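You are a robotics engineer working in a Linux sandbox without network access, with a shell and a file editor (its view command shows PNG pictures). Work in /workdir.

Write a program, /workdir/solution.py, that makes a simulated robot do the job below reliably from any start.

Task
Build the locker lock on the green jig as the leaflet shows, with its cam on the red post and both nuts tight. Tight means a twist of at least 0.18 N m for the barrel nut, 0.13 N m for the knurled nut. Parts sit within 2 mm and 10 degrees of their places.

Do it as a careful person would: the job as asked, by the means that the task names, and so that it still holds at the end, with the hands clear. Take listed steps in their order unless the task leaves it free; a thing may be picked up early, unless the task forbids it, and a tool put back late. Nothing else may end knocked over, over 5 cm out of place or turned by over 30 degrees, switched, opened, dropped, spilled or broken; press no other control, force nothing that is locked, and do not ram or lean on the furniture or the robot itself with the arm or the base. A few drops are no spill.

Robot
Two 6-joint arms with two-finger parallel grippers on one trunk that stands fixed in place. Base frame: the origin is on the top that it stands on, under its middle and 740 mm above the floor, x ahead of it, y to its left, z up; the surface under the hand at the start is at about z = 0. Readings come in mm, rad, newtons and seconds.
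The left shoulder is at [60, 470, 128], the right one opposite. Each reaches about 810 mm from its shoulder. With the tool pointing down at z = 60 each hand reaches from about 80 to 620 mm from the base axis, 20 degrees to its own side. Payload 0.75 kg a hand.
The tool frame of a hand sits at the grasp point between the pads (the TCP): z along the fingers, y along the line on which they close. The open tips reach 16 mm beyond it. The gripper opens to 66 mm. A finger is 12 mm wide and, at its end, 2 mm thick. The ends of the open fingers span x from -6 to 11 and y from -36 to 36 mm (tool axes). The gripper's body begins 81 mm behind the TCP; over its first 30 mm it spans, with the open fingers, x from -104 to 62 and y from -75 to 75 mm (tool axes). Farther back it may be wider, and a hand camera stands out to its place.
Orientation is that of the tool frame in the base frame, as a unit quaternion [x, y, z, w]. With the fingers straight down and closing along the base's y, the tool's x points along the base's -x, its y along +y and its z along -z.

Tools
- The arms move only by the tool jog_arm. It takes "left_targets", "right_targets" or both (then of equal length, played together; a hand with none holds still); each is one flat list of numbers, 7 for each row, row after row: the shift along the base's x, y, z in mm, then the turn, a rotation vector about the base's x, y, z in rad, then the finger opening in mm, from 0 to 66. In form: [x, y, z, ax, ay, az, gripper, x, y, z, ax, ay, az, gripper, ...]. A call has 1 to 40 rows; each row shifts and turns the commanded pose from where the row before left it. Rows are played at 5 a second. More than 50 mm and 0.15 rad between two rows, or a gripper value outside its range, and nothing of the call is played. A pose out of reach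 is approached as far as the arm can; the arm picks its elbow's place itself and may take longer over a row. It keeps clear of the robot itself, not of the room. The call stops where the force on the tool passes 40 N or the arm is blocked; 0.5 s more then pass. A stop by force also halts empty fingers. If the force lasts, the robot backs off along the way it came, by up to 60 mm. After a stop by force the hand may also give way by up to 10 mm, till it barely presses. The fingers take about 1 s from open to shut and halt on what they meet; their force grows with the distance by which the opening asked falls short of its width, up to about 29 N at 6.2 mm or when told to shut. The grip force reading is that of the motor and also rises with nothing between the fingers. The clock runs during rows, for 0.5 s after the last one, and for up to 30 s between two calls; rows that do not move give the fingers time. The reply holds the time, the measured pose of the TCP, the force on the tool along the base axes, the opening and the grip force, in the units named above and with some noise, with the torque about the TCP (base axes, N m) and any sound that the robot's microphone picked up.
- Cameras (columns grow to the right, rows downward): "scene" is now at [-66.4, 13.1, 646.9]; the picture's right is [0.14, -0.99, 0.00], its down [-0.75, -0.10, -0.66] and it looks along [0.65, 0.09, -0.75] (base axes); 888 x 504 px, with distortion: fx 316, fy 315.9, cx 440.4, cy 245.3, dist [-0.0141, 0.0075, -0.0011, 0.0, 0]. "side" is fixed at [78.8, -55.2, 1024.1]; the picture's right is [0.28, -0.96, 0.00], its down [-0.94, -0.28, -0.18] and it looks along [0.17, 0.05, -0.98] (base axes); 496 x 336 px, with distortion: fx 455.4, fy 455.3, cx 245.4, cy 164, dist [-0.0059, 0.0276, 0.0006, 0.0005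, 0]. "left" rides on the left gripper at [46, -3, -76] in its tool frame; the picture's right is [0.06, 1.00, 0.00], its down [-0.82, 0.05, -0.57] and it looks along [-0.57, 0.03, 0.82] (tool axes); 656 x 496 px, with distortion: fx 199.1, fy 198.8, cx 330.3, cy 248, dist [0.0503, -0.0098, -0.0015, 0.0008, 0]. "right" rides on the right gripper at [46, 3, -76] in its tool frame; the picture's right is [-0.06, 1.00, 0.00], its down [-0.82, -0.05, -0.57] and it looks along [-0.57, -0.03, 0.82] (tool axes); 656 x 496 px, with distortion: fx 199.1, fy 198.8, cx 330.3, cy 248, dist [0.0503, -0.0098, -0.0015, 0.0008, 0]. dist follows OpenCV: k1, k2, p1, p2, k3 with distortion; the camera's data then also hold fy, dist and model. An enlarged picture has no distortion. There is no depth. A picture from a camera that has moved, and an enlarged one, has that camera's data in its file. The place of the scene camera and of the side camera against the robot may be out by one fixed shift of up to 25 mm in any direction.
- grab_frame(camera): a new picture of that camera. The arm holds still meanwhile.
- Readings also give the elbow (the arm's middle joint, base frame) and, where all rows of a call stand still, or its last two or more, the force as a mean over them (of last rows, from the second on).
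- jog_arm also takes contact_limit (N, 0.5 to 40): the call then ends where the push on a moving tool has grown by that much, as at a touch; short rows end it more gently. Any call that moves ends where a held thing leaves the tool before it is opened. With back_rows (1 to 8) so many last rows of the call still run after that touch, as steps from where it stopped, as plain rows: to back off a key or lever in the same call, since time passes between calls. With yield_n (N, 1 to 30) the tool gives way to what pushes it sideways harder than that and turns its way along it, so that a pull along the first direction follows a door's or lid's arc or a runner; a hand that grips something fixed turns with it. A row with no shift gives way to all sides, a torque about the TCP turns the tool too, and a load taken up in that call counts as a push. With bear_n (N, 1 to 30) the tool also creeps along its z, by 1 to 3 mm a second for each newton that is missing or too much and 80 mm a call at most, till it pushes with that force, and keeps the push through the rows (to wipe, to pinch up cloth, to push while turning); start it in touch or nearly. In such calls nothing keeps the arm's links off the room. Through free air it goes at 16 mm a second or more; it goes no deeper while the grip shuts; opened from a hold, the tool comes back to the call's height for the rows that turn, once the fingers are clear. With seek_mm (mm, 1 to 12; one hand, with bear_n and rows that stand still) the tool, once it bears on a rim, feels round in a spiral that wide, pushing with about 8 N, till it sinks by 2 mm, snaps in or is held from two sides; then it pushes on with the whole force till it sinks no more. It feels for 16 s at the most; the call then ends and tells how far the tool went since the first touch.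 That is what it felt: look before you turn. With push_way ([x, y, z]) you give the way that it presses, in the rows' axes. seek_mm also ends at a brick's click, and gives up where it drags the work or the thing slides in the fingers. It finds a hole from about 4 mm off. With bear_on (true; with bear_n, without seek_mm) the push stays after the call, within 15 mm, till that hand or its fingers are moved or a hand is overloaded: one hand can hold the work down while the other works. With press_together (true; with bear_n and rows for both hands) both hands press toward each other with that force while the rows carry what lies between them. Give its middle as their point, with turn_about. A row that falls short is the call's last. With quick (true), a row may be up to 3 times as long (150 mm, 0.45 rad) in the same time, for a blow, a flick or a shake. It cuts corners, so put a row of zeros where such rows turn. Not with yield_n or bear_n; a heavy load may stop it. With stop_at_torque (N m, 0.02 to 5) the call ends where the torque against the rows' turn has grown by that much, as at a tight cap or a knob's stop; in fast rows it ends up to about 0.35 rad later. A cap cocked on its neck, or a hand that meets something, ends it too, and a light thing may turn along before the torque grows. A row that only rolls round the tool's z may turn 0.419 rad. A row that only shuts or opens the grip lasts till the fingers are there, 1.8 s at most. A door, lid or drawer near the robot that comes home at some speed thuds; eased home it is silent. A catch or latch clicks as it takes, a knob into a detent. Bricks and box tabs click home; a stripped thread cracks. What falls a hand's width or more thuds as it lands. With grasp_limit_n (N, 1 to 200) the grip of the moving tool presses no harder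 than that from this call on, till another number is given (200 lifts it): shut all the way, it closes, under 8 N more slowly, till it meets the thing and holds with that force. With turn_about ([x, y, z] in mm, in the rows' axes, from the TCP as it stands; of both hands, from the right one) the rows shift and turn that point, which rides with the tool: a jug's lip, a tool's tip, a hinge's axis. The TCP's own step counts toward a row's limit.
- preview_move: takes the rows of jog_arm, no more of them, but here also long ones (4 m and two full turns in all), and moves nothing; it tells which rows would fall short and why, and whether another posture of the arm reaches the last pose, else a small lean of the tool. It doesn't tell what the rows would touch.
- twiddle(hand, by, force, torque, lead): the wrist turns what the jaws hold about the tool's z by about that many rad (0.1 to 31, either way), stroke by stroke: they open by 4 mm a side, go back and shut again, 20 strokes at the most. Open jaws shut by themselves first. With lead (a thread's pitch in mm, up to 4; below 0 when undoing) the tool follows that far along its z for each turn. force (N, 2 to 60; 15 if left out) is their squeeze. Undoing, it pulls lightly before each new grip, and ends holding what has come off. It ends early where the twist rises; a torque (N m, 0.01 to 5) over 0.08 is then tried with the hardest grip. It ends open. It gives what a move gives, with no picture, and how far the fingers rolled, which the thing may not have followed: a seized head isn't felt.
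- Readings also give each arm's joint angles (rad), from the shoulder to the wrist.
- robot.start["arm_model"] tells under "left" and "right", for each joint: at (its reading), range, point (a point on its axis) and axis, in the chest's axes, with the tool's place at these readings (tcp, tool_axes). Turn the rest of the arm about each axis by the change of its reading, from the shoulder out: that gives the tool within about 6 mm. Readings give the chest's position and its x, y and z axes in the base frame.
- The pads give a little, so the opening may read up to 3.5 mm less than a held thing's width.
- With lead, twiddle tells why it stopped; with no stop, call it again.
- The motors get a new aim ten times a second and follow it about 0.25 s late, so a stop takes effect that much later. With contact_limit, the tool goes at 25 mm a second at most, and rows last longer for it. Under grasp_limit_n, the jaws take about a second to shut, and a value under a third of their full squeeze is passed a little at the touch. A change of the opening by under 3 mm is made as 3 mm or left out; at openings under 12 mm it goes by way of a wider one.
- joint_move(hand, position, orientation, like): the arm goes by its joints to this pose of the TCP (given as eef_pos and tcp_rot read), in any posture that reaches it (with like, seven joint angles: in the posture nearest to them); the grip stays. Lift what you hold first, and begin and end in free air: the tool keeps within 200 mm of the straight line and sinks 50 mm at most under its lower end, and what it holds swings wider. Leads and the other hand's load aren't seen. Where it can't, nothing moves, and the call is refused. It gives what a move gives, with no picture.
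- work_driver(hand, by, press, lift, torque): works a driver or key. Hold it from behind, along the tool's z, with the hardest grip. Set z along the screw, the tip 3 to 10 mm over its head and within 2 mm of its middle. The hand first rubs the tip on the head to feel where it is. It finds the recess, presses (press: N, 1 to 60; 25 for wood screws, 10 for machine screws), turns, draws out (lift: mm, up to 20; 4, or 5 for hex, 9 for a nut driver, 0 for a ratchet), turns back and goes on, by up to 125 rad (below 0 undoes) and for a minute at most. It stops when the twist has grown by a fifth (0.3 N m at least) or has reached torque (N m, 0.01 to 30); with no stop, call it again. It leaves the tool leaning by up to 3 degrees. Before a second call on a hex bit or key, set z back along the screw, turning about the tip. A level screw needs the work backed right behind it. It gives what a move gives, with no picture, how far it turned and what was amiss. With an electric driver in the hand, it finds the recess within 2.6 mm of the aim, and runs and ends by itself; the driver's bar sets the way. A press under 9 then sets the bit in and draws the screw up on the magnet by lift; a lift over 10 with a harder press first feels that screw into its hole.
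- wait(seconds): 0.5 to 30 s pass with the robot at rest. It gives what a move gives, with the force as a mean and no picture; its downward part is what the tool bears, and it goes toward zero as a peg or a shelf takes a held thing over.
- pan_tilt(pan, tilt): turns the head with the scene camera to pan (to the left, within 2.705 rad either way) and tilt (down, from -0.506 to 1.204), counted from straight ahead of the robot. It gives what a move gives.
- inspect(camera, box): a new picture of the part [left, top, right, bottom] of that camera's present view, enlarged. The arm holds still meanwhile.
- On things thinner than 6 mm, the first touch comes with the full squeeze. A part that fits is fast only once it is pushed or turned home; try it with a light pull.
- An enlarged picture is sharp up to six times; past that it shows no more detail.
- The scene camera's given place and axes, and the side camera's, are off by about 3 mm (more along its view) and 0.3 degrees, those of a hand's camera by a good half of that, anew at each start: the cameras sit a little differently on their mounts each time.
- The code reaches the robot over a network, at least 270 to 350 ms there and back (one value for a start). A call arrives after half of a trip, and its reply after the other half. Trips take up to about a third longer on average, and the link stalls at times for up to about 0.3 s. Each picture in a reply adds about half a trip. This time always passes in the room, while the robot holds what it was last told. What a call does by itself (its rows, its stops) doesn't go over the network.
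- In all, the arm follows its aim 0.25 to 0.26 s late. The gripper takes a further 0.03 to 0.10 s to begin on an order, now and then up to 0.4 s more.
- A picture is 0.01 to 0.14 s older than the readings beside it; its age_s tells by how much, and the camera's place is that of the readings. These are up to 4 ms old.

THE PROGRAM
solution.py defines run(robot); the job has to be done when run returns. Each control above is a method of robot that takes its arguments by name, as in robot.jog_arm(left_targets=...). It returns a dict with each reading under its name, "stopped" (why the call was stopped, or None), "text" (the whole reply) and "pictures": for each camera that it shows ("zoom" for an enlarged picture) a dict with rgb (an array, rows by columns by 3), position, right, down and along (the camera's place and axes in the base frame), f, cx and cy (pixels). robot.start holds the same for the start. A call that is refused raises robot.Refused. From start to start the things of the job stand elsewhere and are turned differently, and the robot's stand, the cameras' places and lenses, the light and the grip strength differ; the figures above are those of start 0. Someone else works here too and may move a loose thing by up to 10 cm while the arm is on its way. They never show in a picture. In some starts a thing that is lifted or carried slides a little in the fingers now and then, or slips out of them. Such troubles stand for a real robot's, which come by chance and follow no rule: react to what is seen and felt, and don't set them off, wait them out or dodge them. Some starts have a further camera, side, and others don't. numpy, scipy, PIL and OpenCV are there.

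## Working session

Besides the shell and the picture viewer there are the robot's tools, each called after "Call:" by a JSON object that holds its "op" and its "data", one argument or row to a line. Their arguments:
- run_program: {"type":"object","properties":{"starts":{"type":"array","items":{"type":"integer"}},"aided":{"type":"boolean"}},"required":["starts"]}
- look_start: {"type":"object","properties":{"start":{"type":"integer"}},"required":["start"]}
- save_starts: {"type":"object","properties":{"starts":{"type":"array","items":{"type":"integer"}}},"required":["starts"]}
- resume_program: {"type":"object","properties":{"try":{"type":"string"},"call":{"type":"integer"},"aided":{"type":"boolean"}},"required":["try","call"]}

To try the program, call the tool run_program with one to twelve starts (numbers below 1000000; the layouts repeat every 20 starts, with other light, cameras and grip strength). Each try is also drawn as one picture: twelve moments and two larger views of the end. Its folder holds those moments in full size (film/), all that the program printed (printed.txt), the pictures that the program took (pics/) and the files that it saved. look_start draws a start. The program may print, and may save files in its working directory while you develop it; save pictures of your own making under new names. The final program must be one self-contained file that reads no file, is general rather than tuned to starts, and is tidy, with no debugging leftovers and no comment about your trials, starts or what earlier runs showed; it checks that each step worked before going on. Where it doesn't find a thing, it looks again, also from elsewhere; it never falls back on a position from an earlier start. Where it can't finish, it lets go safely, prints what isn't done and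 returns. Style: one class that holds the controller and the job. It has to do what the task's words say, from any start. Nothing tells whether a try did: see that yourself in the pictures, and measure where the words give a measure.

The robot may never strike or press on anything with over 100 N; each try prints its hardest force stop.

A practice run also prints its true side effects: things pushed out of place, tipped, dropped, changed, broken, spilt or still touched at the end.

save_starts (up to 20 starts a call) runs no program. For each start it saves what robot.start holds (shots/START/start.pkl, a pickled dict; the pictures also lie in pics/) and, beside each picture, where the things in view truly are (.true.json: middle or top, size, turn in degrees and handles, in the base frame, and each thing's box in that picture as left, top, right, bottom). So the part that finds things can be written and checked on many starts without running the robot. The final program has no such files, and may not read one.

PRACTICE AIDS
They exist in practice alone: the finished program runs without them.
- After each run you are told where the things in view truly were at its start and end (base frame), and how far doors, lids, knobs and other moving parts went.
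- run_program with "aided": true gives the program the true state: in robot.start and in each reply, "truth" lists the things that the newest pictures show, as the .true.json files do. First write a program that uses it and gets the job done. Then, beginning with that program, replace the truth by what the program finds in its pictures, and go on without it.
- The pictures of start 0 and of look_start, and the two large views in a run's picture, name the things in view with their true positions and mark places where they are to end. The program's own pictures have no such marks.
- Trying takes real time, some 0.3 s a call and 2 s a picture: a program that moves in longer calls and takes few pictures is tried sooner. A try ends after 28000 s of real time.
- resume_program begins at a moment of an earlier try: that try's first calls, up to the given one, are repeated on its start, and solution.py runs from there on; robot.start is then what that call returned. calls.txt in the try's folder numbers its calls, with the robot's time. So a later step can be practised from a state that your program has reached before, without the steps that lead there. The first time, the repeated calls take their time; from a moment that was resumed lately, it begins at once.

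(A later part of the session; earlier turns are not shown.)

```bash
cd /workdir && cat src/f_plan.py
```

```text
    # ------------------------------------------------------------ keeping clear

    def loose(self, but=None):
        return [(part.model, self.lying[part.name]) for part in PARTS if part.name in self.lying and part is not but]

    def lock(self, but=None):
        return [(JIG, np.eye(4))] + [thing for part, thing in zip(PARTS, self.fitted) if part is not but]

    def obstacles(self, but=None):
        return self.room + self.stand + self.leaflets + self.boards + self.stands + self.lock() + self.loose(but)

    def shoulder(self, arm):
        return apply(arm.base, arm.chain.points[SHOULDER])

    def crowding(self, arm, postures, points=((0, 0, -60),), room=5.0):
        """How near the arm comes to things in these postures: a cost, and the least distance to spare.

        The points, in the tool frame, stand for the fingers and what they hold, and should have that much room.
        """
        shoulder, tips, links, own = self.shoulder(arm), [], [], []
        for joints in postures:
            tool = self.tool(arm, joints)
            hand, wrist = apply(tool, HAND_POINTS), apply(tool, (0, 0, -200))
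            out = unit((wrist - shoulder) * (1, 1, 0))
            upper = np.sin(joints[SHOULDER]) * out + np.cos(joints[SHOULDER]) * UP
            elbow = shoulder + 300 * upper - 20 * out
            corners = elbow + np.outer((-50, 50), np.cross(UP, out))
            tips.append(apply(tool, points))
            links.append(np.vstack([hand, corners, np.linspace(wrist, elbow, 8)[:6]]))
            own.append(norm(hand - shoulder - np.outer(((hand - shoulder) @ upper).clip(0, 300), upper)) - 50)
        things = self.obstacles()
        tips = distance(things, np.array(tips))
        links = np.hstack([distance(things, np.array(links)) - np.r_[[6] * (len(HAND_POINTS) + 2), [45] * 6], own])
        costs = (np.maximum(room - tips, 0) ** 2).sum(1) / room ** 2 + np.maximum(15 - links.min(1), 0) ** 2 / 40
        return costs.max(), min(tips.min(), links.min())

    def permitted(self, arm, hover, goal):
        """Whether the robot, which keeps off its own body, lets the arm go from hover to a little past the goal."""
        if distance(self.stand, apply(self.tool(arm, goal), [*HAND_POINTS, UP])).min() > 70:
            return True
        postures = [*np.linspace(arm.joints, hover, 7)[1:], goal + 0.15 * (goal - hover)]
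        frames = [arm.command] + [forward(arm.chain, joints)[0] for joints in postures]
        rows = [value for pair in zip(frames, frames[1:]) for value in (*gap(*pair).tolist(), arm.opening)]
        return f" {len(postures)} (row" not in self.robot.preview_move(**{arm.hand + "_targets": rows})["text"]

    def via(self, arm, joints, height, radii):
        """A posture near this one with the tool straight down, at least that high, and between the radii."""
        shoulder, place = self.shoulder(arm) * (1, 1, 0), self.tool(arm, joints)[:3, 3]
        out = place * (1, 1, 0) - shoulder
        place = shoulder + unit(out) * np.clip(norm(out), *radii) + max(place[2], height) * UP
        result = self.solve(arm, pose(place, (0, 0, np.arctan2(out[1], out[0]))) @ DOWN)
        return None if result is None else np.r_[result[:ROLL], joints[ROLL]]

    def travel(self, arm, target):
        """Takes the tool to the target on the lowest clear way: straight, or on an arc about the waist."""
        if arm.parked:
            self.reset_command(arm)
        goal, points = self.solve(arm, target), finger_points(max(arm.opening, arm.width))[::3]
        if arm.part:
            points = np.vstack([points, apply(arm.grip, arm.part.points)])
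        ways = []
        for height, radii in ((0, None), (65, (230, 560)), (110, (280, 550)), (110, (280, 330)), (170, (280, 520)),
                              (170, (280, 330))):
            vias = [self.via(arm, joints, height, radii) for joints in (arm.joints, goal)] if radii else []
            if all(via is not None for via in vias):
                path = self.route(arm, [*(np.linspace(*vias, 5) if vias else ()), goal], 30)
                ways.append((*self.crowding(arm, path, points, 12.0), path))
                if ways[-1][0] <= self.crowding(arm, [arm.joints, goal], points, 12.0)[0] + 0.05:
                    break
        cost, spare, path = min(ways, key=lambda way: way[0])
        dbg('  travel', arm.hand, len(ways), cost, spare)  #D
        if spare < min(self.crowding(arm, [arm.joints], points)[1], 0) - 8:
            raise RuntimeError(f"the {arm.hand} arm has no clear way")
        self.follow(arm, path)

    def park(self, *arms):
        for arm in arms:
            if not arm.parked:
                self.travel(arm, arm.base @ pose((345, 470 * arm.side, 175)) @ DOWN)
                arm.parked = True

    def make_way(self, arm):
        self.park(*(other for other in self.arms if other is not arm))

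    # ------------------------------------------------------------ seeing

    def view(self, arm, points):
        """An enlarged picture of the points, from the arm's hand camera or, with no arm, the scene camera."""
        camera = arm.hand if arm else "scene"
        whole = self.cameras[camera]
        whole.frame = self.tool(arm) @ arm.mount if arm else self.scene_base @ self.head
        pixels = np.clip(project(whole, points), 0, whole.size)
        half = whole.size / 2 * max((np.ptp(pixels, axis=0) / whole.size).max(), 1 / 4 if arm else 1 / 6)
        middle = np.clip((pixels.min(0) + pixels.max(0)) / 2, half, whole.size - half)
        box = np.r_[middle - half, middle + half].round(2).tolist()
        view = make_view(self.robot.inspect(camera=camera, box=box)["pictures"]["zoom"])
        view.frame = whole.frame
        return view

    def overview(self, arm, low, high):
        """A top view of the table between two corners, made of four enlarged pictures."""
        xs, ys = np.linspace(low, high, 3).T
        return top_view([self.view(arm, [(x, y, 0) for x in xs[i:i + 2] for y in ys[j:j + 2]])
                         for i in (1, 0) for j in (0, 1)], low, high)

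    def screens(self, arm, but=None):
        """What may stand between a camera and the thing that it looks for."""
        things = self.lock(but) + self.loose(but)
        if arm:
            things += [(FINGERS[side], self.tool(arm) @ pose((0, side * arm.width / 2, 0))) for side in (-1, 1)]
        return things

    def turn_head(self, pan, tilt):
        self.read(self.robot.pan_tilt(pan=pan, tilt=tilt))
        self.head = make_view(self.robot.grab_frame(camera="scene")["pictures"]["scene"]).frame

    def find_jig(self):
        """Finds the jig by its red post, and makes its frame the one that counts."""
        for pan, tilt in ((0, 1.1), (0.45, 1.0), (-0.45, 1.0)):
            self.turn_head(pan, tilt)
            top = self.overview(None, (0, -400), (600, 400))
            red = likeness(tints(top.image, top.table), (1.0, 0.0)) * top.seen
            for pixel, _ in peaks(cv2.GaussianBlur(red, (0, 0), 5), 12, 25):
                post = on_level(top, pixel, 35)
                guesses = [pose(post) @ spin(turn * DEG) @ pose((-48, 0, -35)) for turn in range(0, 360, 6)]
                found = search(self.view(None, around(post, 110)), JIG, guesses, 25, (20, 20, 20, 1e-4, 1e-4, 0.1),
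                               shrink=4)
                dbg('jig', show(found.pose), found.score)  #D
                if found.score > 0.45:
                    self.scene_base = inv(found.pose)
                    for arm in self.arms:
                        arm.base = rise(found.pose[2, 3]) @ self.scene_base
                    return
        raise RuntimeError("the jig is nowhere to be seen")

    def furnish(self):
        """Places the robot's stand and the bounds of the bench: its top, its sides, and the stock at its back."""
        left, right = (self.shoulder(arm) * (1, 1, 0) for arm in self.arms)
        base = pose((left + right) / 2, (0, 0, np.arctan2(right[0] - left[0], left[1] - right[1]))) @ pose((-60, 0, 0))
        self.stand = [(model, base @ frame) for model, frame in STAND]
        self.room = [(BLOCK, np.eye(4)), (BLOCK, pose((1295, 0, 135))),
                     (BLOCK, pose((0, max(left[1] + 125, 605), 0), (np.pi / 2, 0, 0))),
                     (BLOCK, pose((0, min(right[1] - 175, -655), 0), (-np.pi / 2, 0, 0)))]

    def find_leaflet(self):
        view = self.view(None, [(x, y, z) for x, z in ((90, 0), (330, 270)) for y in (-340, 340)])
        guesses = [pose((x, y, 0), (0, 0, turn * DEG)) @ LEAFLET_LEAN
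                   for x in (130, 170, 210) for y in (-80, 0, 80) for turn in range(-18, 19, 3)]
        found = search(view, LEAFLET, guesses, 60, (20, 20, 10, 0.01, 0.02, 0.05), shrink=3, tries=10)
        self.leaflets = [(LEAFLET, found.pose)] if found.score > 0.45 else []
        dbg('leaflet', found.score, show(found.pose))  #D

    def find_boards(self, top):
        self.boards = []
        wood = likeness(tints(top.image, top.table), (0.19, -0.12)) * open_ground(top, self.leaflets + self.stand, [])
        for pixel, height in peaks(cv2.GaussianBlur(wood.astype(np.float32), (0, 0), 30), 3, 130):
            middle = on_level(top, pixel, 10) * (1, 1, 0)
            found = search(top, BOARD, [pose(middle, (0, 0, turn * DEG)) for turn in range(0, 180, 3)], 60,
                           (9, 9, 0.1, 1e-4, 1e-4, 0.1))
            dbg('board', height, found.score, show(found.pose))  #D
            if found.score > 0.45:
                self.boards.append((BOARD, found.pose))

    def sight_jig(self, arm):
        view, fingers = self.view(arm, around((5, 0, 10), 95)), self.screens(arm)[1:]
        spread = (15, 15, 15, 0.1, 0.1, 0.1)
        found = search(view, JIG, [spin(turn * DEG) for turn in range(-12, 13, 4)], 45, spread, fingers, shrink=4)
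        found = fit(view, JIG, found.pose, spread, fingers, (12, 6, 3, 2))
        dbg('sight', arm.hand, show(found.pose), found.score)  #D
        if found.score > 0.42:
            arm.sightings.append((arm.joints, inv(view.frame) @ found.pose))
            tips = search(view, FINGERTIPS, [self.tool(arm)], 8, (3, 3, 3, 1e-4, 1e-4, 1e-4))
            dbg('sight tips', tips.score, d6(gap(self.tool(arm), tips.pose))[:3])  #D
            if tips.score > 0.65:
                arm.tips.append((inv(view.frame) @ tips.pose)[:3, 3])
            arm.table = np.median(tints(view.image[::6, ::6], 0), (0, 1))
            self.adjust(arm)

    def adjust(self, arm):
        """Finds the joints' offsets, the camera's mount and the arm's base from how it saw jig and fingers."""
        doubts = np.array([1e-5, 0.004, 0.004, 0.05, 0.05, 0.05, 2.5, 2.5, 2.5, 0.002, 0.002, 0.002])

        def misfit(values):
            arm.offsets, arm.mount = values[:6], moved(arm.given_mount, values[6:12])
            arm.base = pose((*values[12:14], 0), (0, 0, values[14]))
            errors = [gap(np.eye(4), self.tool(arm, joints) @ arm.mount @ seen) for joints, seen in arm.sightings]
            tips = apply(arm.mount, np.median(arm.tips, 0)) / (0.15, 0.15, 0.25) if arm.tips else []
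            return np.r_[(errors / np.repeat([0.2, 0.003], 3)).ravel(), tips, values[:12] / doubts]

        misfit(least_squares(misfit, np.r_[np.zeros(12), arm.base[:2, 3], yaw_of(arm.base)], method="lm").x)

    def calibrate(self, arm):
        """Looks at the jig from several postures to learn where the hand truly is."""
        self.make_way(arm)
        side, arm.sightings, arm.opening = arm.side, [], 66.0
        stations = [pose((0, 70 * side, 125)), pose((0, 0, 110), (-0.3 * side, 0.2, 0)), rise(90),
                    rise(85) @ spin(-1.4 * side), rise(90) @ spin(-2.6 * side)]
        for station in stations + [pose((-20, 35 * side, 0)) @ station for station in stations]:
            if len(arm.sightings) < 5 and self.solve(arm, station @ DOWN) is not None:
                self.travel(arm, station @ DOWN)
                self.sight_jig(arm)
        dbg('calibrated', arm.hand, len(arm.sightings), arm.offsets * 1000, d6(gap(arm.given_mount, arm.mount)), show(arm.base))  #D
        if len(arm.sightings) < 3:
            raise RuntimeError(f"the {arm.hand} hand's camera does not see the jig")

    def support(self, view, point):
        """Where the line of sight through the point meets the table or what stands on it."""
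        spots = on_level(view, project(view, point), np.arange(60.5, -1, -1)[:, None])
        things = self.room[:1] + self.boards + self.stands + self.lock()
        return spots[np.argmax(distance(things, spots) < 0)] + UP / 2

    def settle(self, view, part, place):
        """The place, moved along the line of sight till the part rests on something."""
        foot = apply(place, part.middle)
        foot[2] = apply(place, part.points)[:, 2].min()
        height = self.support(view, foot)[2]
        height += part.stand if abs(height - BOARD.height) < 1 else 0
        return pose(on_level(view, project(view, foot), height) - foot) @ place

    def find_part(self, arm, top, part):
        """Looks closely at the places of the top view that look most like the part."""
        mask = open_ground(top, self.leaflets + self.stand + self.loose(), self.boards + self.lock())
        fits, highest = [Record(score=0.0)], 0.0
        for pixel, height in peaks(promise_of(top, part.tint, mask), 8, int(1.5 * part.size)):
            highest = max(highest, height)
            if height < 0.012 or (best(fits).score > 0.5 and (height < 0.4 * highest or len(fits) > 3)):
                break
            guess = self.settle(top, part, pose(on_level(top, pixel, 10) - part.middle))
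            view = self.view(arm, around(apply(guess, part.middle), 2 * part.size + 10))
            found = recognise(view, part, guess, part.size + 4, self.screens(arm) + self.boards, unsure=1.5)
            like = tint_match(view, part, found.pose, top.table)
            place = self.settle(view, part, found.pose)
            misses = sum(norm((apply(place, part.middle) - spot)[:2]) < 12 for spot in self.mistaken)
            fits.append(Record(pose=place, score=found.score * (0.5 + 0.5 * like) * 0.7 ** misses))
            dbg('  cand', part.name, f'{height:.3f}', found.score, like, off(self, part, fits[-1].pose))  #D
        if best(fits).score > 0.36:
            self.lying[part.name] = best(fits).pose
        dbg('found', part.name, best(fits).score, off(self, part, best(fits).pose) if part.name in self.lying else 'NOTHING')  #D

    def find_parts(self, arm, top):
        """Looks for the loose parts that are not known, those of a plain colour last."""
        for part in sorted(PARTS[len(self.fitted):], key=lambda part: (norm(part.tint) < 0.3, -part.width)):
            if part.name not in self.lying:
                self.find_part(arm, top, part)
        snap('top', top, self.loose() + self.boards + self.leaflets + self.stand)  #D

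    def survey(self):
        """Finds the loose things anew with the scene camera. Those that it cannot see keep their places."""
        self.park(*self.arms)
        known, self.lying = self.lying, {}
        self.find_leaflet()
        top = self.overview(None, (-330, -520), (300, 500))
        self.find_boards(top)
        self.find_parts(None, top)
        self.lying = known | self.lying

    def locate(self, part):
        """Makes sure that the part's place is known. What the scene camera misses, the hands look for."""
        if part.name not in self.lying:
            self.survey()
        for arm in self.arms:
            for swing, radius in ((0.5, 300), (1.1, 440), (1.5, 290)):
                if part.name in self.lying:
                    return
                self.make_way(arm)
                middle = (self.shoulder(arm) + radius * heading(-arm.side * swing))[:2]
                arm.opening = 66.0
                self.travel(arm, pose((*middle, 200), (0, 0, -arm.side * swing)) @ DOWN)
                self.find_parts(arm, self.overview(arm, middle - 260, middle + 260))
        if part.name not in self.lying:
            raise RuntimeError(f"the {part.name} is nowhere to be seen")
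```

```bash
cd /workdir && sed -n 1,300p src/g_job.py
```

```text
    # ------------------------------------------------------------ picking

    def look_for(self, arm, part):
        """Places the part anew by the hand camera, and with it the loose things close by."""
        place = self.lying.pop(part.name)
        middle = apply(place, part.middle)
        view = self.view(arm, around(middle, part.size + 24))
        found = recognise(view, part, place, 18, self.screens(arm) + self.boards, heights=(-8, 0, 8))
        points = apply(found.pose, part.points)
        dbg('look', part.name, found.score, 'like', tint_match(view, part, found.pose, arm.table), 'rest', distance(self.obstacles(), points).min(), show(found.pose), d6(gap(place, found.pose))[:3], off(self, part, found.pose)); snap('look', view, [(part.model, found.pose)], self.screens(arm))  #D
        if (found.score * (0.7 + 0.3 * tint_match(view, part, found.pose, arm.table)) < 0.4
                or not -4 < distance(self.obstacles(), points).min() < 14):
            self.mistaken.append(middle)
            raise RuntimeError(f"the {part.name} is not where it was")
        for other in PARTS:
            known = self.lying.get(other.name)
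            if known is not None and distance([(other.model, known)], points).min() < 20:
                near = recognise(view, other, known, 6, self.screens(arm, other) + [(part.model, found.pose)], unsure=2)
                if near.score > 0.5 and norm(apply(near.pose - known, other.middle)) < 6:
                    self.lying[other.name] = near.pose
        self.lying[part.name] = found.pose

    def look_again(self, arm, part, place, radius, spread):
        """The best fit of the part close to the place, in a new picture of the hand camera."""
        view = self.view(arm, around(apply(place, part.middle), part.size + radius + 3))
        found = search(view, part.model, [place], radius, spread, self.screens(arm, part))
        snap('again', view, [(part.model, found.pose)], self.screens(arm))  #D
        if found.score < 0.55:
            found = best([found, recognise(view, part, place, radius + 3, self.screens(arm, part), (-4, 0, 4), 3.0)])
        dbg('again', part.name, found.score, show(found.pose), d6(gap(place, found.pose)))  #D
        return found

    def grasps(self, part, place):
        """The ways to grip the part, each with a cost that grows as it serves less well for fitting it."""
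        rounds = np.arctan2(place[2, 1], place[2, 0]) * (tilt_of(place) > 0.06) + np.arange(24) * 15 * DEG
        turns = [(0, turn) for turn in (rounds if part.jaws is None else np.multiply(part.jaws, DEG))]
        if part.model is BARREL:
            turns += [(6, turn) for turn in rounds if abs(np.sin(turn)) > 0.7]
        for (cost, turn), pitch in product(turns, (0, 15, 28, 40, 50, 58, 65, 72, 85, 100, 120, 140, 160)):
            cost += pitch / 4 + 10 * (pitch > (0 if part.pitch else 32)) + 8 * (pitch > 72)
            for signed in {pitch, -pitch}:
                grip = make_grip(part, turn, signed * DEG)
                lean = tilt_of(place @ inv(grip) @ DOWN) / DEG
                for extra, narrow in ((14, 0), (9, 1.5), (6, 4)) if lean < 52 else ():
                    yield Record(cost=cost + narrow + (lean / 30) ** 2, grip=grip, shift=np.zeros(3),
                                 openings=(part.width + extra, part.width))

    def drags(self, part, place):
        """The ways to draw the part into the open with the shut fingertips, set on it or into its hole."""
        things, points, middle = self.obstacles(part), apply(place, part.points), apply(place, part.middle)
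        foot = np.r_[middle[:2], points[:, 2].min()]
        funnel = np.vstack([around(foot + up * UP, part.width / 2 + out, 16)
                            for up, out in ((11, 10), (20, 16), (30, 20), (45, 28), (95, 85))])
        shifts = np.vstack([around((0, 0, 0), length, 16) for length in (20, 32)])
        swept = points + 2 * UP + shifts[:, None, None] * np.linspace(0.2, 1, 5)[:, None, None]
        costs = (np.maximum(10 - distance(things, funnel + shifts[:, None]), 0).sum(1) / 15
                 + 3 * np.maximum(-distance(things, swept), 0).max((1, 2)))
        leans = [np.zeros(3), *(lean for angle in (0.35, 0.65, 0.9) for lean in around((0, 0, 0), angle))]
        for spot in (middle, *around(middle, 0.35 * part.width, 6)):
            apart = norm((points - spot)[:, :2])
            spot = np.r_[spot[:2], max(points[apart < apart.min() + 5, 2].max() - 3, foot[2] - 0.5)]
            for lean, turn in product(leans, np.arange(8) * np.pi / 4):
                tool = pose(spot, lean) @ spin(turn) @ DOWN
                tool = tool @ pose((-3.3 + np.clip(20 * tool[2, 0], -4, 4), 0, -16))
                for k in np.argsort(costs)[:2]:
                    cost = costs[k] - costs.min() + 8 * norm(lean) + norm((spot - middle)[:2]) / 2
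                    yield Record(cost=cost, grip=inv(tool) @ place, shift=shifts[k], openings=(0,))

    def choose(self, part, ways, arms, most):
        """The way of taking hold of the part, with its arm, that has most room; None if all cost more than most."""
        place, plan = self.lying[part.name], None
        things = [thing for thing in self.obstacles(part) if distance([thing], place[:3, 3]) < 130]
        rest = distance(things, apply(place, part.points)).min()
        place = rise(-max(rest, -3) * (rest < 2.5)) @ place
        points = apply(place, part.points)
        floor = points[:, 2].min()

        def room(tools, fingers, lowest):
            """The fingers' distances from things. The floor is kept out by raising them to at least so high."""
            spots = np.array([apply(tool, fingers) for tool in tools])
            return distance(things, np.maximum(spots, (-np.inf, -np.inf, floor + lowest)))

        for way in sorted(ways(part, place), key=lambda way: way.cost):
            if way.cost > most:
                break
            target = place @ inv(way.grip)
            fingers = finger_points(*way.openings)
            dig = floor - apply(target, fingers)[:, 2].min()
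            cost = way.cost + 1.5 * max(dig + 1, 0)
            if dig > 4.4 or cost > most or room([target], fingers[::7], 1).min() < 0.3:
                continue
            frames = [target, target @ rise(-HOVER), pose(way.shift) @ target @ rise(0 if way.shift.any() else -20)]
            cost += (np.maximum(1 - room(frames, fingers, 5) / 5, 0) ** 2).sum(1).max()
            for arm in arms if cost < most and room(frames, fingers, 1).min() > 0.3 else ():
                total = cost + self.effort(arm, frames, points, most - cost)
                if total < most:
                    most, plan = total, Record(**vars(way) | {"arm": arm, "cost": total})
        return plan

    def effort(self, arm, frames, points, most):
        """What it costs the arm to work at the first tool pose and from the second, and to see the points."""
        radius = norm((apply(frames[0], (0, 0, -200)) - self.shoulder(arm))[:2])
        cost = max(radius - 500, 220 - radius, 0) / 25 + 0.5 * arm.parked + sum(
            6 for other, tried in self.tried if other is arm and norm(gap(tried, frames[0]) * TURN_WEIGHT) < 20)
        postures = [self.solve(arm, frame) if cost < most else None for frame in frames]
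        if any(joints is None for joints in postures):
            return np.inf
        near = norm((self.tool(arm) - frames[1])[:3, 3]) < 40
        cost += 1.6 * abs(postures[0][ROLL] - arm.joints[ROLL]) if near else 0.4 * abs(postures[0][ROLL])
        if cost < most:
            eye = (frames[0] @ rise(-20) @ arm.mount)[:3, 3]
            unseen = np.any([hidden(model, apply(inv(frame), points + UP), apply(inv(frame), eye), 0)
                             for model, frame in self.lock()], 0).mean()
            crowding, spare = self.crowding(arm, postures)
            cost += 20 * unseen ** 2 + crowding + 10 * max(-spare, 0) if spare > -2 else np.inf
        return cost if cost < most and self.permitted(arm, postures[1], postures[0]) else np.inf

    def plan_pick(self, part, arms):
        """The best grip on the part or, where there is too little room or grips keep failing, the best drag."""
        bearable = 50 - 10 * len(self.tried)
        plan = (self.choose(part, self.grasps, arms, bearable) or self.choose(part, self.drags, arms, 60)
                or self.choose(part, self.grasps, arms, 150))
        if not plan:
            self.mistaken.append(apply(self.lying.pop(part.name), part.middle))
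            raise RuntimeError(f"there is no room to get at the {part.name}")
        plan.target = self.lying[part.name] @ inv(plan.grip)
        dbg('plan', part.name, plan.arm.hand, plan.cost, 'open', plan.openings[0], 'pitch', tilt_of(plan.grip @ DOWN) / DEG, 'tool', show(plan.target @ DOWN), plan.shift if plan.shift.any() else '')  #D
        return plan

    def way_out(self, arm):
        """The shift to the side that frees the part just gripped from under what is above it."""
        shifts = [np.zeros(3), *(shift for length in (5, 11, 20) for shift in around((0, 0, 0), length))]
        ways = np.array([[shift / 2 + 3 * UP] + [shift + up * UP for up in range(3, 38, 2)] for shift in shifts])
        points = apply(self.held(arm), arm.part.points)
        if distance(self.obstacles(), points + ways[0, :, None]).min() > 0.7:
            return shifts[0]
        points = np.vstack([points, apply(self.tool(arm), finger_points(arm.width)[::3])])
        rubs = np.maximum(1 - distance(self.obstacles(), points + ways[:, :, None]), 0).sum((1, 2))
        return shifts[np.argmin(rubs + 0.05 * norm(shifts))]

    def approach(self, part):
        """Brings the fingertips down to the part, looking on the way. Returns the plan for it."""
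        plan = self.plan_pick(part, self.arms)
        arm = plan.arm
        self.make_way(arm)
        for _ in range(3):
            arm.opening = min(plan.openings[0] + 12, 66)
            self.travel(arm, plan.target @ rise(-HOVER))
            self.look_for(arm, part)
            plan = self.plan_pick(part, [arm])
            if norm(gap(self.tool(arm), plan.target @ rise(-HOVER)) * TURN_WEIGHT) < 25:
                break
        self.tried.append((arm, plan.target))
        arm.opening, place = plan.openings[0], self.lying[part.name]
        self.glide(arm, plan.target @ rise(3 - HOVER), plan.target @ rise(-11), pace=10)
        lean = 0.05 if tilt_of(place) > 0.06 else 0.003
        found = self.look_again(arm, part, place, 3, (2, 2, 1.5, lean, lean, 0.05))
        if found.score > 0.4 and norm(gap(place, found.pose)[:3]) < 5:
            place = self.lying[part.name] = found.pose @ spin(self.idle_turn(part, inv(found.pose) @ place))
        elif arm.opening:
            raise RuntimeError(f"the {part.name} has moved")
        self.steer(arm, rise(4) @ place @ inv(plan.grip) @ rise(0 if arm.opening else -3), slack=1.0)
        self.sink(arm, place @ inv(plan.grip))
        return plan

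    def pick(self, part):
        """Picks the part up, first drawing it into the open if need be. Returns the arm that holds it."""
        for _ in range(5):
            self.locate(part)
            plan = self.approach(part)
            arm, place = plan.arm, self.lying[part.name]
            if not plan.shift.any():
                break
            self.glide(arm, pose(plan.shift) @ place @ inv(plan.grip), pace=3)
            self.glide(arm, self.tool(arm) @ rise(-HOVER), pace=8)
            self.lying[part.name], self.tried = pose(0.6 * plan.shift) @ place, self.tried[-1:]
        else:
            raise RuntimeError(f"the {part.name} does not come into the open")
        self.set_jaws(arm, 0, grasp_limit_n=200)
        dbg('width', arm.width, d6(gap(plan.grip, inv(self.tool(arm)) @ place)))  #D
        if abs(arm.width + 1 - part.width) > 3.5:
            raise RuntimeError(f"the jaws missed the {part.name}")
        arm.part, arm.grip = part, inv(self.tool(arm)) @ self.lying.pop(part.name)
        arm.grip[1, 3] = plan.grip[1, 3]
        aside = pose(self.way_out(arm) + UP) @ self.tool(arm)
        dbg('aside', (aside - self.tool(arm))[:3, 3])  #D
        self.glide(arm, aside, rise(HOVER - 5) @ aside, pace=8)
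        if part.stand and abs(place[2, 3] - BOARD.height - part.stand) < 2:
            self.stands.append((part.model, rise(-part.model.height - 1) @ place))
        self.check_grip(arm)
        self.tried = []
        return arm

    def idle_turn(self, part, frame):
        """The turn about the part's axis that is nearest to the frame's and leaves the part looking the same."""
        return yaw_of(frame) - (wrap(yaw_of(frame), part.period) if part.period else 0)

    def held(self, arm):
        return self.tool(arm) @ arm.grip

    def check_grip(self, arm):
        """Finds how the part now lies in the fingers."""
        part, place = arm.part, self.held(arm)
        if arm.width < 2:
            raise RuntimeError(f"the {part.name} slipped out")
        found = self.look_again(arm, part, place, 5, (2, 2, 1.5, 0.08, 0.08, 0.08))
        if found.score < 0.35:
            raise RuntimeError(f"the {part.name} cannot be made out in the fingers")
        arm.grip = inv(self.tool(arm)) @ found.pose @ spin(self.idle_turn(part, inv(found.pose) @ place))

    def release(self, arm):
        """Lets go, draws back a little, and returns where the part was."""
        place, arm.part = self.held(arm), None
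        self.set_jaws(arm, arm.width + 12)
        self.glide(arm, self.tool(arm) @ rise(-10), pace=5)
        return place

    def resting_poses(self, arm):
        """Tool poses, with their costs, that put the held part down on a free place: upright, or else on its side."""
        part, shoulder, things = arm.part, self.shoulder(arm), self.obstacles()[1:]
        spots = lattice((-200, 200), (-420, 420), (5, 5))[::2]
        radii = norm((spots - shoulder)[:, :2])
        costs = (np.maximum(75 - distance(things, spots), 0) / 4 + np.maximum(np.abs(radii - 310) - 40, 0) / 20
                 + np.maximum(shoulder[0] - 60 - spots[:, 0], 0) / 10 + norm(spots - self.held(arm)[:3, 3]) / 150)
        upright = np.arctan2(-arm.grip[0, 2], -arm.grip[2, 2])
        tilts = [(tilt / 2, tilt) for tilt in (0, 7, 14, 21)] + [(25 + abs(tilt - 100) / 5, tilt) for tilt in (100, 115)]
        for _ in range(5):
            spot = np.argmin(costs)
            for cost, tilt in tilts:
                lean = np.sign(upright) * tilt * DEG - upright
                for turn in np.arange(12) * 30 * DEG if abs(lean) < 56 * DEG else ():
                    tool = spin(turn) @ DOWN @ pose(turn=(0, lean, 0))
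                    lowest = apply(tool, np.vstack([apply(arm.grip, part.points), finger_points(arm.width)]))[:, 2].min()
                    shift = (spots[spot] - apply(tool @ arm.grip, part.middle)) * (1, 1, 0) - lowest * UP
                    outward = (tool @ arm.grip)[:2, 2] @ (spots[spot] - shoulder)[:2] / radii[spot]
                    yield costs[spot] + cost - 3 * outward * (tilt > 90), pose(shift) @ tool
            costs[norm(spots - spots[spot]) < 60] += 50

    def set_down(self, arm):
        """Puts the held part on the table, where it can be gripped better."""
        part, least, target = arm.part, np.inf, None
        for cost, tool in sorted(self.resting_poses(arm), key=lambda option: option[0]):
            if cost > least:
                break
            postures = [self.solve(arm, frame) for frame in (tool, rise(HOVER) @ tool, tool @ rise(-HOVER))]
            if all(joints is not None for joints in postures):
                crowding, spare = self.crowding(arm, postures, finger_points(arm.width + 12), 2.0)
                cost += crowding + 0.3 * np.abs(postures[0] - arm.joints).sum()
                if spare > -1.5 and cost < least:
                    least, target = cost, tool
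        if target is None:
            raise RuntimeError(f"there is no place to put the {part.name} down")
        dbg('setdown', least, show(target @ DOWN), 'part', show(target @ arm.grip))  #D
        self.travel(arm, rise(HOVER) @ target)
        self.glide(arm, rise(6) @ target, pace=10)
        self.sink(arm, rise(-1) @ target)
        found = self.look_again(arm, part, self.release(arm), 10, (2, 2, 3, 0.05, 0.05, 0.08))
        self.glide(arm, self.tool(arm) @ rise(10 - HOVER), pace=10)
        if found.score > 0.45:
            self.lying[part.name] = found.pose

    # ------------------------------------------------------------ fitting

    def stroke_range(self, arm, part):
        """The widest range of wrist turns, counted in the sense that tightens, that is free over the lock."""
        joints = self.solve(arm, rise(part.seat + part.pinch[2] + part.reach[2]) @ DOWN)
        if joints is None:
            raise RuntimeError(f"the lock is out of the {arm.hand} arm's reach")
        runs = [[]]
        for turn in np.linspace(-2.8, 2.8, 29):
            if self.crowding(arm, [np.r_[joints[:ROLL], -arm.side * turn]])[1] > 3:
                runs[-1].append(turn)
            else:
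                runs.append([])
        turns = max(runs, key=len)
        if len(turns) < 10:
            raise RuntimeError(f"there is no room to turn the {part.name}")
        return turns[0], turns[-1]

    def plan_fit(self, arm):
        """The held part's place in the lock, turned as suits the arm best; None if this grip will not do."""
        part, pitch = arm.part, tilt_of(arm.grip @ DOWN)
        if pitch > 32 * DEG or part.pitch and (pitch > 4 * DEG or norm(arm.grip[:2, 3]) > 1.6):
            return None
        roll = -arm.side * (self.stroke_range(arm, part)[0] + 0.5) if part.pitch else 0
        least, result = np.inf, None
        for turn in np.arange(0, 359 * DEG, part.period or 30 * DEG):
            target = rise(part.seat) @ spin(turn)
            postures = [self.solve(arm, rise(up) @ target @ inv(arm.grip)) for up in (4, ABOVE - part.seat)]
            if all(joints is not None for joints in postures):
                crowding, spare = self.crowding(arm, postures, finger_points(part.width + 6), 2.0)
                cost = crowding + abs(postures[0][ROLL] - roll)
                if spare > -1 and cost < least:
                    least, result = cost, target
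        return result

    def sight_lock(self, arm, target):
        """The target, set right by what the hand camera sees of the lock from beside the held part."""
        part = arm.part
        over = rise(ABOVE - part.seat) @ target @ inv(arm.grip)
```

```bash
cd /workdir && sed -n 300,570p src/g_job.py
```

```text
        over = rise(ABOVE - part.seat) @ target @ inv(arm.grip)
        aside = [pose(over[:3, :2] @ (-15, side * (part.width / 2 + 12)) * (1, 1, 0)) @ over for side in (-1, 1)]
        self.travel(arm, min(aside, key=lambda frame: norm(frame[:3, 3] - self.shoulder(arm))))
        screens = self.screens(arm) + [(part.model, self.held(arm))]
        model, place = screens[min(len(self.fitted), 2 if part.model is PLATE else 1)]
        screens = [thing for thing in screens if thing[0] is not model]
        view = self.view(arm, around((0, 0, 48), 25) if self.fitted else around((0, 0, 28), 55))
        found = search(view, model, [place @ spin(turn) for turn in (0, -0.12, 0.12)], 3,
                       (1.5, 1.5, 0.5, 0.003, 0.003, 0.1), screens, tries=6, least=0.1)
        dbg('lock', found.score, show(found.pose)); snap('lock', view, [(model, found.pose)], screens)  #D
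        if found.score < 0.35:
            return target
        keyed = part.model is DRIVE or part.model is CAM
        return pose((*found.pose[:2, 3], 0), (0, 0, keyed * wrap(yaw_of(found.pose), np.pi / 2))) @ target

    def wiggle(self, arm, target, radius, twist):
        """Circles the held part about the target's axis while it bears lightly."""
        rates, used = self.rates(arm, arm.grip), [WAIST, SHOULDER, WRIST, ROLL]
        error = gap(self.held(arm), target)[[0, 1, 2, 5]] * (1, 1, 0, 1)
        aims, before = [], np.zeros(6)
        for angle, share in zip(np.arange(8) * 2 * np.pi / 6, [1] * 7 + [0]):
            change = np.zeros(6)
            sway = share * np.array([radius * np.cos(angle), radius * np.sin(angle), 0, twist * np.sin(2 * angle)])
            change[used] = np.linalg.solve(rates[[0, 1, 2, 5]][:, used], error + sway - (0, 0, 2.5, 0))
            aims.append(self.aim(arm, arm.joints + change, change - before * (np.arange(6) != SHOULDER)))
            before = change
        self.play(arm, aims)
        dbg('  wiggle', radius, d6(gap(target, self.held(arm))), self.robot.last[arm.hand + '_force'][2])  #D

    def insert(self, arm, target):
        """Lowers the held part into the lock, feeling about for its way wherever it catches."""
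        part = arm.part
        target = self.sight_lock(arm, target)
        self.glide(arm, rise(ABOVE - 5 - part.seat) @ target @ inv(arm.grip))
        self.check_grip(arm)
        targets = [target]
        if part.model is PLUG:
            # The slot is hidden under the plug and may run either way across its square.
            targets.append(target @ spin(-arm.side * np.copysign(np.pi / 2, arm.joints[ROLL])))
        for radii in ((0.5, 0.9), (0.7, 1.2, 1.7), (0.9, 1.5, 2.2)):
            for target in targets:
                entry = rise(part.entry - part.seat) @ target
                if self.fitted and self.held(arm)[2, 3] > STUD:
                    self.steer(arm, rise(STUD + 2 - part.seat) @ target, arm.grip, slack=0.7)
                    if part.width > 25 or part.model is BARREL:
                        self.glide(arm, rise(6) @ entry @ inv(arm.grip), pace=4)
                else:
                    lifted = rise(max(part.entry + 4 - self.held(arm)[2, 3], 0)) @ self.tool(arm)
                    self.glide(arm, lifted, rise(4) @ entry @ inv(arm.grip), pace=8)
                    self.check_grip(arm)
                self.sink(arm, rise(3) @ entry, arm.grip)
                self.steer(arm, rise(2) @ entry, arm.grip)
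                self.sink(arm, target, arm.grip)
                for radius in radii:
                    if self.held(arm)[2, 3] > part.past:
                        self.wiggle(arm, target, radius, 0.04 * radius * (not part.pitch))
                        self.sink(arm, target, arm.grip)
                self.check_grip(arm)
                dbg('inserted', part.name, show(self.held(arm)))  #D
                if self.held(arm)[2, 3] < part.past:
                    return
        raise RuntimeError(f"the {part.name} does not go on")

    def turned(self, arm):
        """The wrist's roll, counted in the sense that tightens a nut."""
        return -arm.side * arm.joints[ROLL]

    def grip_nut(self, arm, part, place, first):
        """Rolls the open hand back to the first turn and grips the nut on its thread. Returns the nut's pose."""
        self.roll(arm, first - self.turned(arm))
        place = self.see_in_lock(arm, part, place)
        turn = yaw_of(self.tool(arm) @ DOWN) - (first - self.turned(arm))
        turn += wrap(yaw_of(place) + part.jaws[0] * DEG - turn, part.period) if part.jaws else 0
        target = pose((*place[:2, 3], max(place[2, 3] - 0.5, part.seat + 0.5))) @ inv(make_grip(part, turn))
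        self.steer(arm, target, slack=0.7)
        self.set_jaws(arm, 0, grasp_limit_n=14 if part.jaws else 200)
        dbg('gripped', arm.width, d6(gap(target, self.tool(arm))))  #D
        if abs(arm.width + 0.5 - part.width) > 3:
            raise RuntimeError(f"the jaws missed the {part.name} on its thread")
        return place

    def tighten(self, arm, part, last):
        """Turns the nut on in small steps with the hardest grip. Tells whether it became tight."""
        self.jog(arm, [np.zeros(6)] * 3, grasp_limit_n=200)
        torques = [0.0]
        while self.turned(arm) < last + 0.1 and len(torques) < 20:
            torques.append(self.roll(arm, 0.03)[arm.hand + "_wrist_torque"][2])
            dbg('  tighten', arm.joints[ROLL], torques[-1], 'lag', 1000 * gap(arm.reading, arm.command)[5], 'w', arm.width, show(self.tool(arm) @ DOWN), yaws(self, part))  #D
            if np.mean(torques[-2:]) > part.torque:
                self.ease_back(arm, part)
                return True
        return False

    def ease_back(self, arm, part):
        """Turns the tight nut back, with what it has dragged along, through the play that lets them go freely."""
        start, torques = self.turned(arm), [0.0]
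        while start - self.turned(arm) < 0.12 and np.mean(torques[-2:]) > -part.torque / 2 and len(torques) < 10:
            torques.append(self.roll(arm, -0.025)[arm.hand + "_wrist_torque"][2])
            dbg('  ease', arm.joints[ROLL], torques[-1], 'lag', 1000 * gap(arm.reading, arm.command)[5], 'w', arm.width, show(self.tool(arm) @ DOWN), yaws(self, part))  #D

    def screw(self, arm, part, place):
        """Runs the nut down its thread stroke by stroke and tightens it. Returns where it is then seen."""
        first, last = self.stroke_range(arm, part)
        gripped, arm.part = arm.part is part, None
        for _ in range(int(100 / (last - first - 1))):
            if not gripped:
                place = self.grip_nut(arm, part, place, first + 0.35)
            start, press = self.turned(arm), np.eye(6)[SHOULDER] * 0.002
            self.play(arm, [self.aim(arm, arm.joints + press, press)])
            free = (place[2, 3] - part.seat - 0.8) / part.pitch * 2 * np.pi
            stopped = self.roll(arm, last - start, 0.4 if free > last - start else 0.14, stop_at_torque=0.08)["stopped"]
            dbg('stroke', free, bool(stopped), arm.joints[ROLL], show(self.tool(arm) @ DOWN), 'w', arm.width, self.robot.last[arm.hand + '_wrist_torque'][2], self.robot.last[arm.hand + '_force'][2], yaws(self, part))  #D
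            tight = stopped and self.tighten(arm, part, last)
            turn = self.turned(arm) - start
            place = rise(max(place[2, 3] - part.pitch * turn / (2 * np.pi), part.seat)) @ spin(yaw_of(place) - turn)
            self.set_jaws(arm, part.width + 15)
            gripped = False
            if stopped:
                self.glide(arm, rise(10) @ self.tool(arm), pace=5)
                self.reset_command(arm)
            elif self.tool(arm)[2, 3] < part.seat + 18:
                self.glide(arm, rise(3) @ self.tool(arm))
            if tight:
                return self.see_in_lock(arm, part, place)
        raise RuntimeError(f"the {part.name} does not get tight")

    def straight(self, part, place):
        """Whether the part, at that place in the lock, is level, centred and turned as it should be."""
        turn = wrap(yaw_of(place), part.period) if part.period and not part.pitch else 0
        return norm(place[:2, 3]) < 2.5 and tilt_of(place) < 6 * DEG and abs(turn) < 8 * DEG

    def see_in_lock(self, arm, part, place):
        """The part's pose near that place in the lock, where it must be straight."""
        found = self.look_again(arm, part, place, 4, (1.5, 1.5, 3, 0.05, 0.05, 0.08))
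        if found.score < 0.4 or not self.straight(part, found.pose):
            raise RuntimeError(f"the {part.name} is not straight in the lock")
        return found.pose

    def search_lock(self, arm, part):
        """Looks whether the part is on the lock. Returns its pose if it may stay; else it counts as loose."""
        self.make_way(arm)
        arm.opening = min(part.width + 25, 66)
        for turn in (0, -1.2 * arm.side):
            self.travel(arm, rise(part.entry + 32) @ spin(turn) @ DOWN)
            view = self.view(arm, around((0, 0, part.seat), 2 * part.size + 8))
            found = recognise(view, part, rise(part.entry), 12, self.screens(arm, part),
                              heights=np.arange(part.seat, STUD + 2, 4) - part.entry)
            like = tint_match(view, part, found.pose, arm.table)
            dbg('search lock', part.name, found.score, like, show(found.pose), off(self, part, found.pose)); snap('search', view, [(part.model, found.pose)], self.screens(arm))  #D
            if found.score * (0.4 + 0.6 * like) > 0.38:
                highest = part.past if part.pitch else part.seat + SEATED
                if self.straight(part, found.pose) and part.seat - SEATED < found.pose[2, 3] < highest:
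                    self.lying.pop(part.name, None)
                    return found.pose
                self.lying[part.name] = found.pose
        return None

    def undone(self):
        """Whether the part that was fitted last has come off its seat. It then counts as loose again."""
        part = PARTS[len(self.fitted) - 1]
        if not self.fitted or part.pitch or distance(self.loose(), 50 * UP) < 25:
            return False
        if self.search_lock(self.fitter, part) is not None:
            return False
        self.fitted.pop()
        return True

    def bring(self, part):
        """Fetches the part and puts it into the lock. Returns its pose there; a nut is still held."""
        for _ in range(4):
            arm = self.pick(part)
            target = self.plan_fit(arm)
            if target is not None:
                self.fitter = arm
                self.insert(arm, target)
                return self.held(arm) if part.pitch else self.see_in_lock(arm, part, self.release(arm))
            self.set_down(arm)
        raise RuntimeError(f"there is no good grip on the {part.name}")

    def mount(self, part):
        """Gets the part to its seat from wherever it is, and checks that it sits there."""
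        place = self.search_lock(self.fitter, part) if self.fitter and part.name not in self.lying else None
        if place is None:
            if self.fitter and self.undone():
                return
            place = self.bring(part)
        arm = self.fitter
        if part.pitch:
            place = self.screw(arm, part, place)
        dbg('RELEASED', part.name, show(place), off(self, part, place))  #D
        self.glide(arm, rise(ABOVE + 15 - self.tool(arm)[2, 3]) @ self.tool(arm))
        if abs(place[2, 3] - part.seat) > SEATED:
            raise RuntimeError(f"the {part.name} is not on its seat")
        self.fitted.append((part.model, rise(part.seat) @ spin(yaw_of(place))))
        extra(self, arm, part)  #D
        self.fitter = None

    def clear_away(self, part):
        """Moves the part off the jig if it lies where the door plate would be in the way."""
        self.locate(part)
        if beyond(PLATE.prisms[0].shape, apply(self.lying[part.name], part.middle)) < 22:
            self.set_down(self.pick(part))

    # ------------------------------------------------------------ the whole job

    def unfold(self, arm):
        """Swings the arm out of the scene camera's view, high above the bench."""
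        self.reset_command(arm)
        goal = self.solve(arm, pose((345, 470 * arm.side, 175)) @ DOWN)
        self.follow(arm, self.route(arm, np.linspace(self.via(arm, arm.joints, 200, (285, 285)), goal, 5), 30))
        arm.parked = True

    def recover(self, arm):
        """Brings the arm into free air with empty jaws, putting down what it still holds."""
        if arm.parked or self.tool(arm)[2, 3] > 180 and not arm.part:
            return
        if not arm.part or arm.width < 2:
            arm.part = None
            self.set_jaws(arm, arm.opening or arm.width + 8 * (arm.width > 2))
        clear = rise(HOVER) @ self.tool(arm) if arm.part else self.tool(arm) @ rise(-HOVER)
        if clear[2, 3] < 150 and self.solve(arm, clear) is not None:
            self.glide(arm, clear, pace=8)
        self.reset_command(arm)
        if arm.part:
            self.set_down(arm)

    def persist(self, attempts, step, *args):
        """Does the step, beginning anew from wherever things are when it goes wrong. Tells whether it worked."""
        self.tried, self.mistaken = [], []
        for _ in range(attempts):
            try:
                for arm in self.arms if self.upset else ():
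                    self.recover(arm)
                self.upset = False
                step(*args)
                return True
            except (RuntimeError, ValueError, self.robot.Refused) as trouble:
                print(f"Setback: {trouble}.")
                dbg('TROUBLE', trouble); trouble_dump(self, trouble)  #D
                self.upset = True
        return False

    def build(self):
        if not (all(self.persist(3, self.unfold, arm) for arm in self.arms) and self.persist(2, self.find_jig)):
            return
        self.furnish()
        self.find_leaflet()
        if not all(self.persist(3, self.calibrate, arm) for arm in self.arms):
            return
        self.furnish()
        for part in PARTS[3:]:
            self.persist(3, self.clear_away, part)
        for _ in range(2 * len(PARTS)):
            if len(self.fitted) < 8: dump(self, PARTS[len(self.fitted)].name.replace(' ', '_'))  #D
            if len(self.fitted) == len(PARTS) or not self.persist(12, self.mount, PARTS[len(self.fitted)]):
                return

    def run(self):
        self.build()
        for arm in self.arms:
            self.persist(3, self.park, arm)
        missing = [part.name for part in PARTS[len(self.fitted):]]
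        print("Not fitted: " + ", ".join(missing) + "." if missing else "The lock is built.")


def run(robot):
    LockBuilder(robot).run()
```

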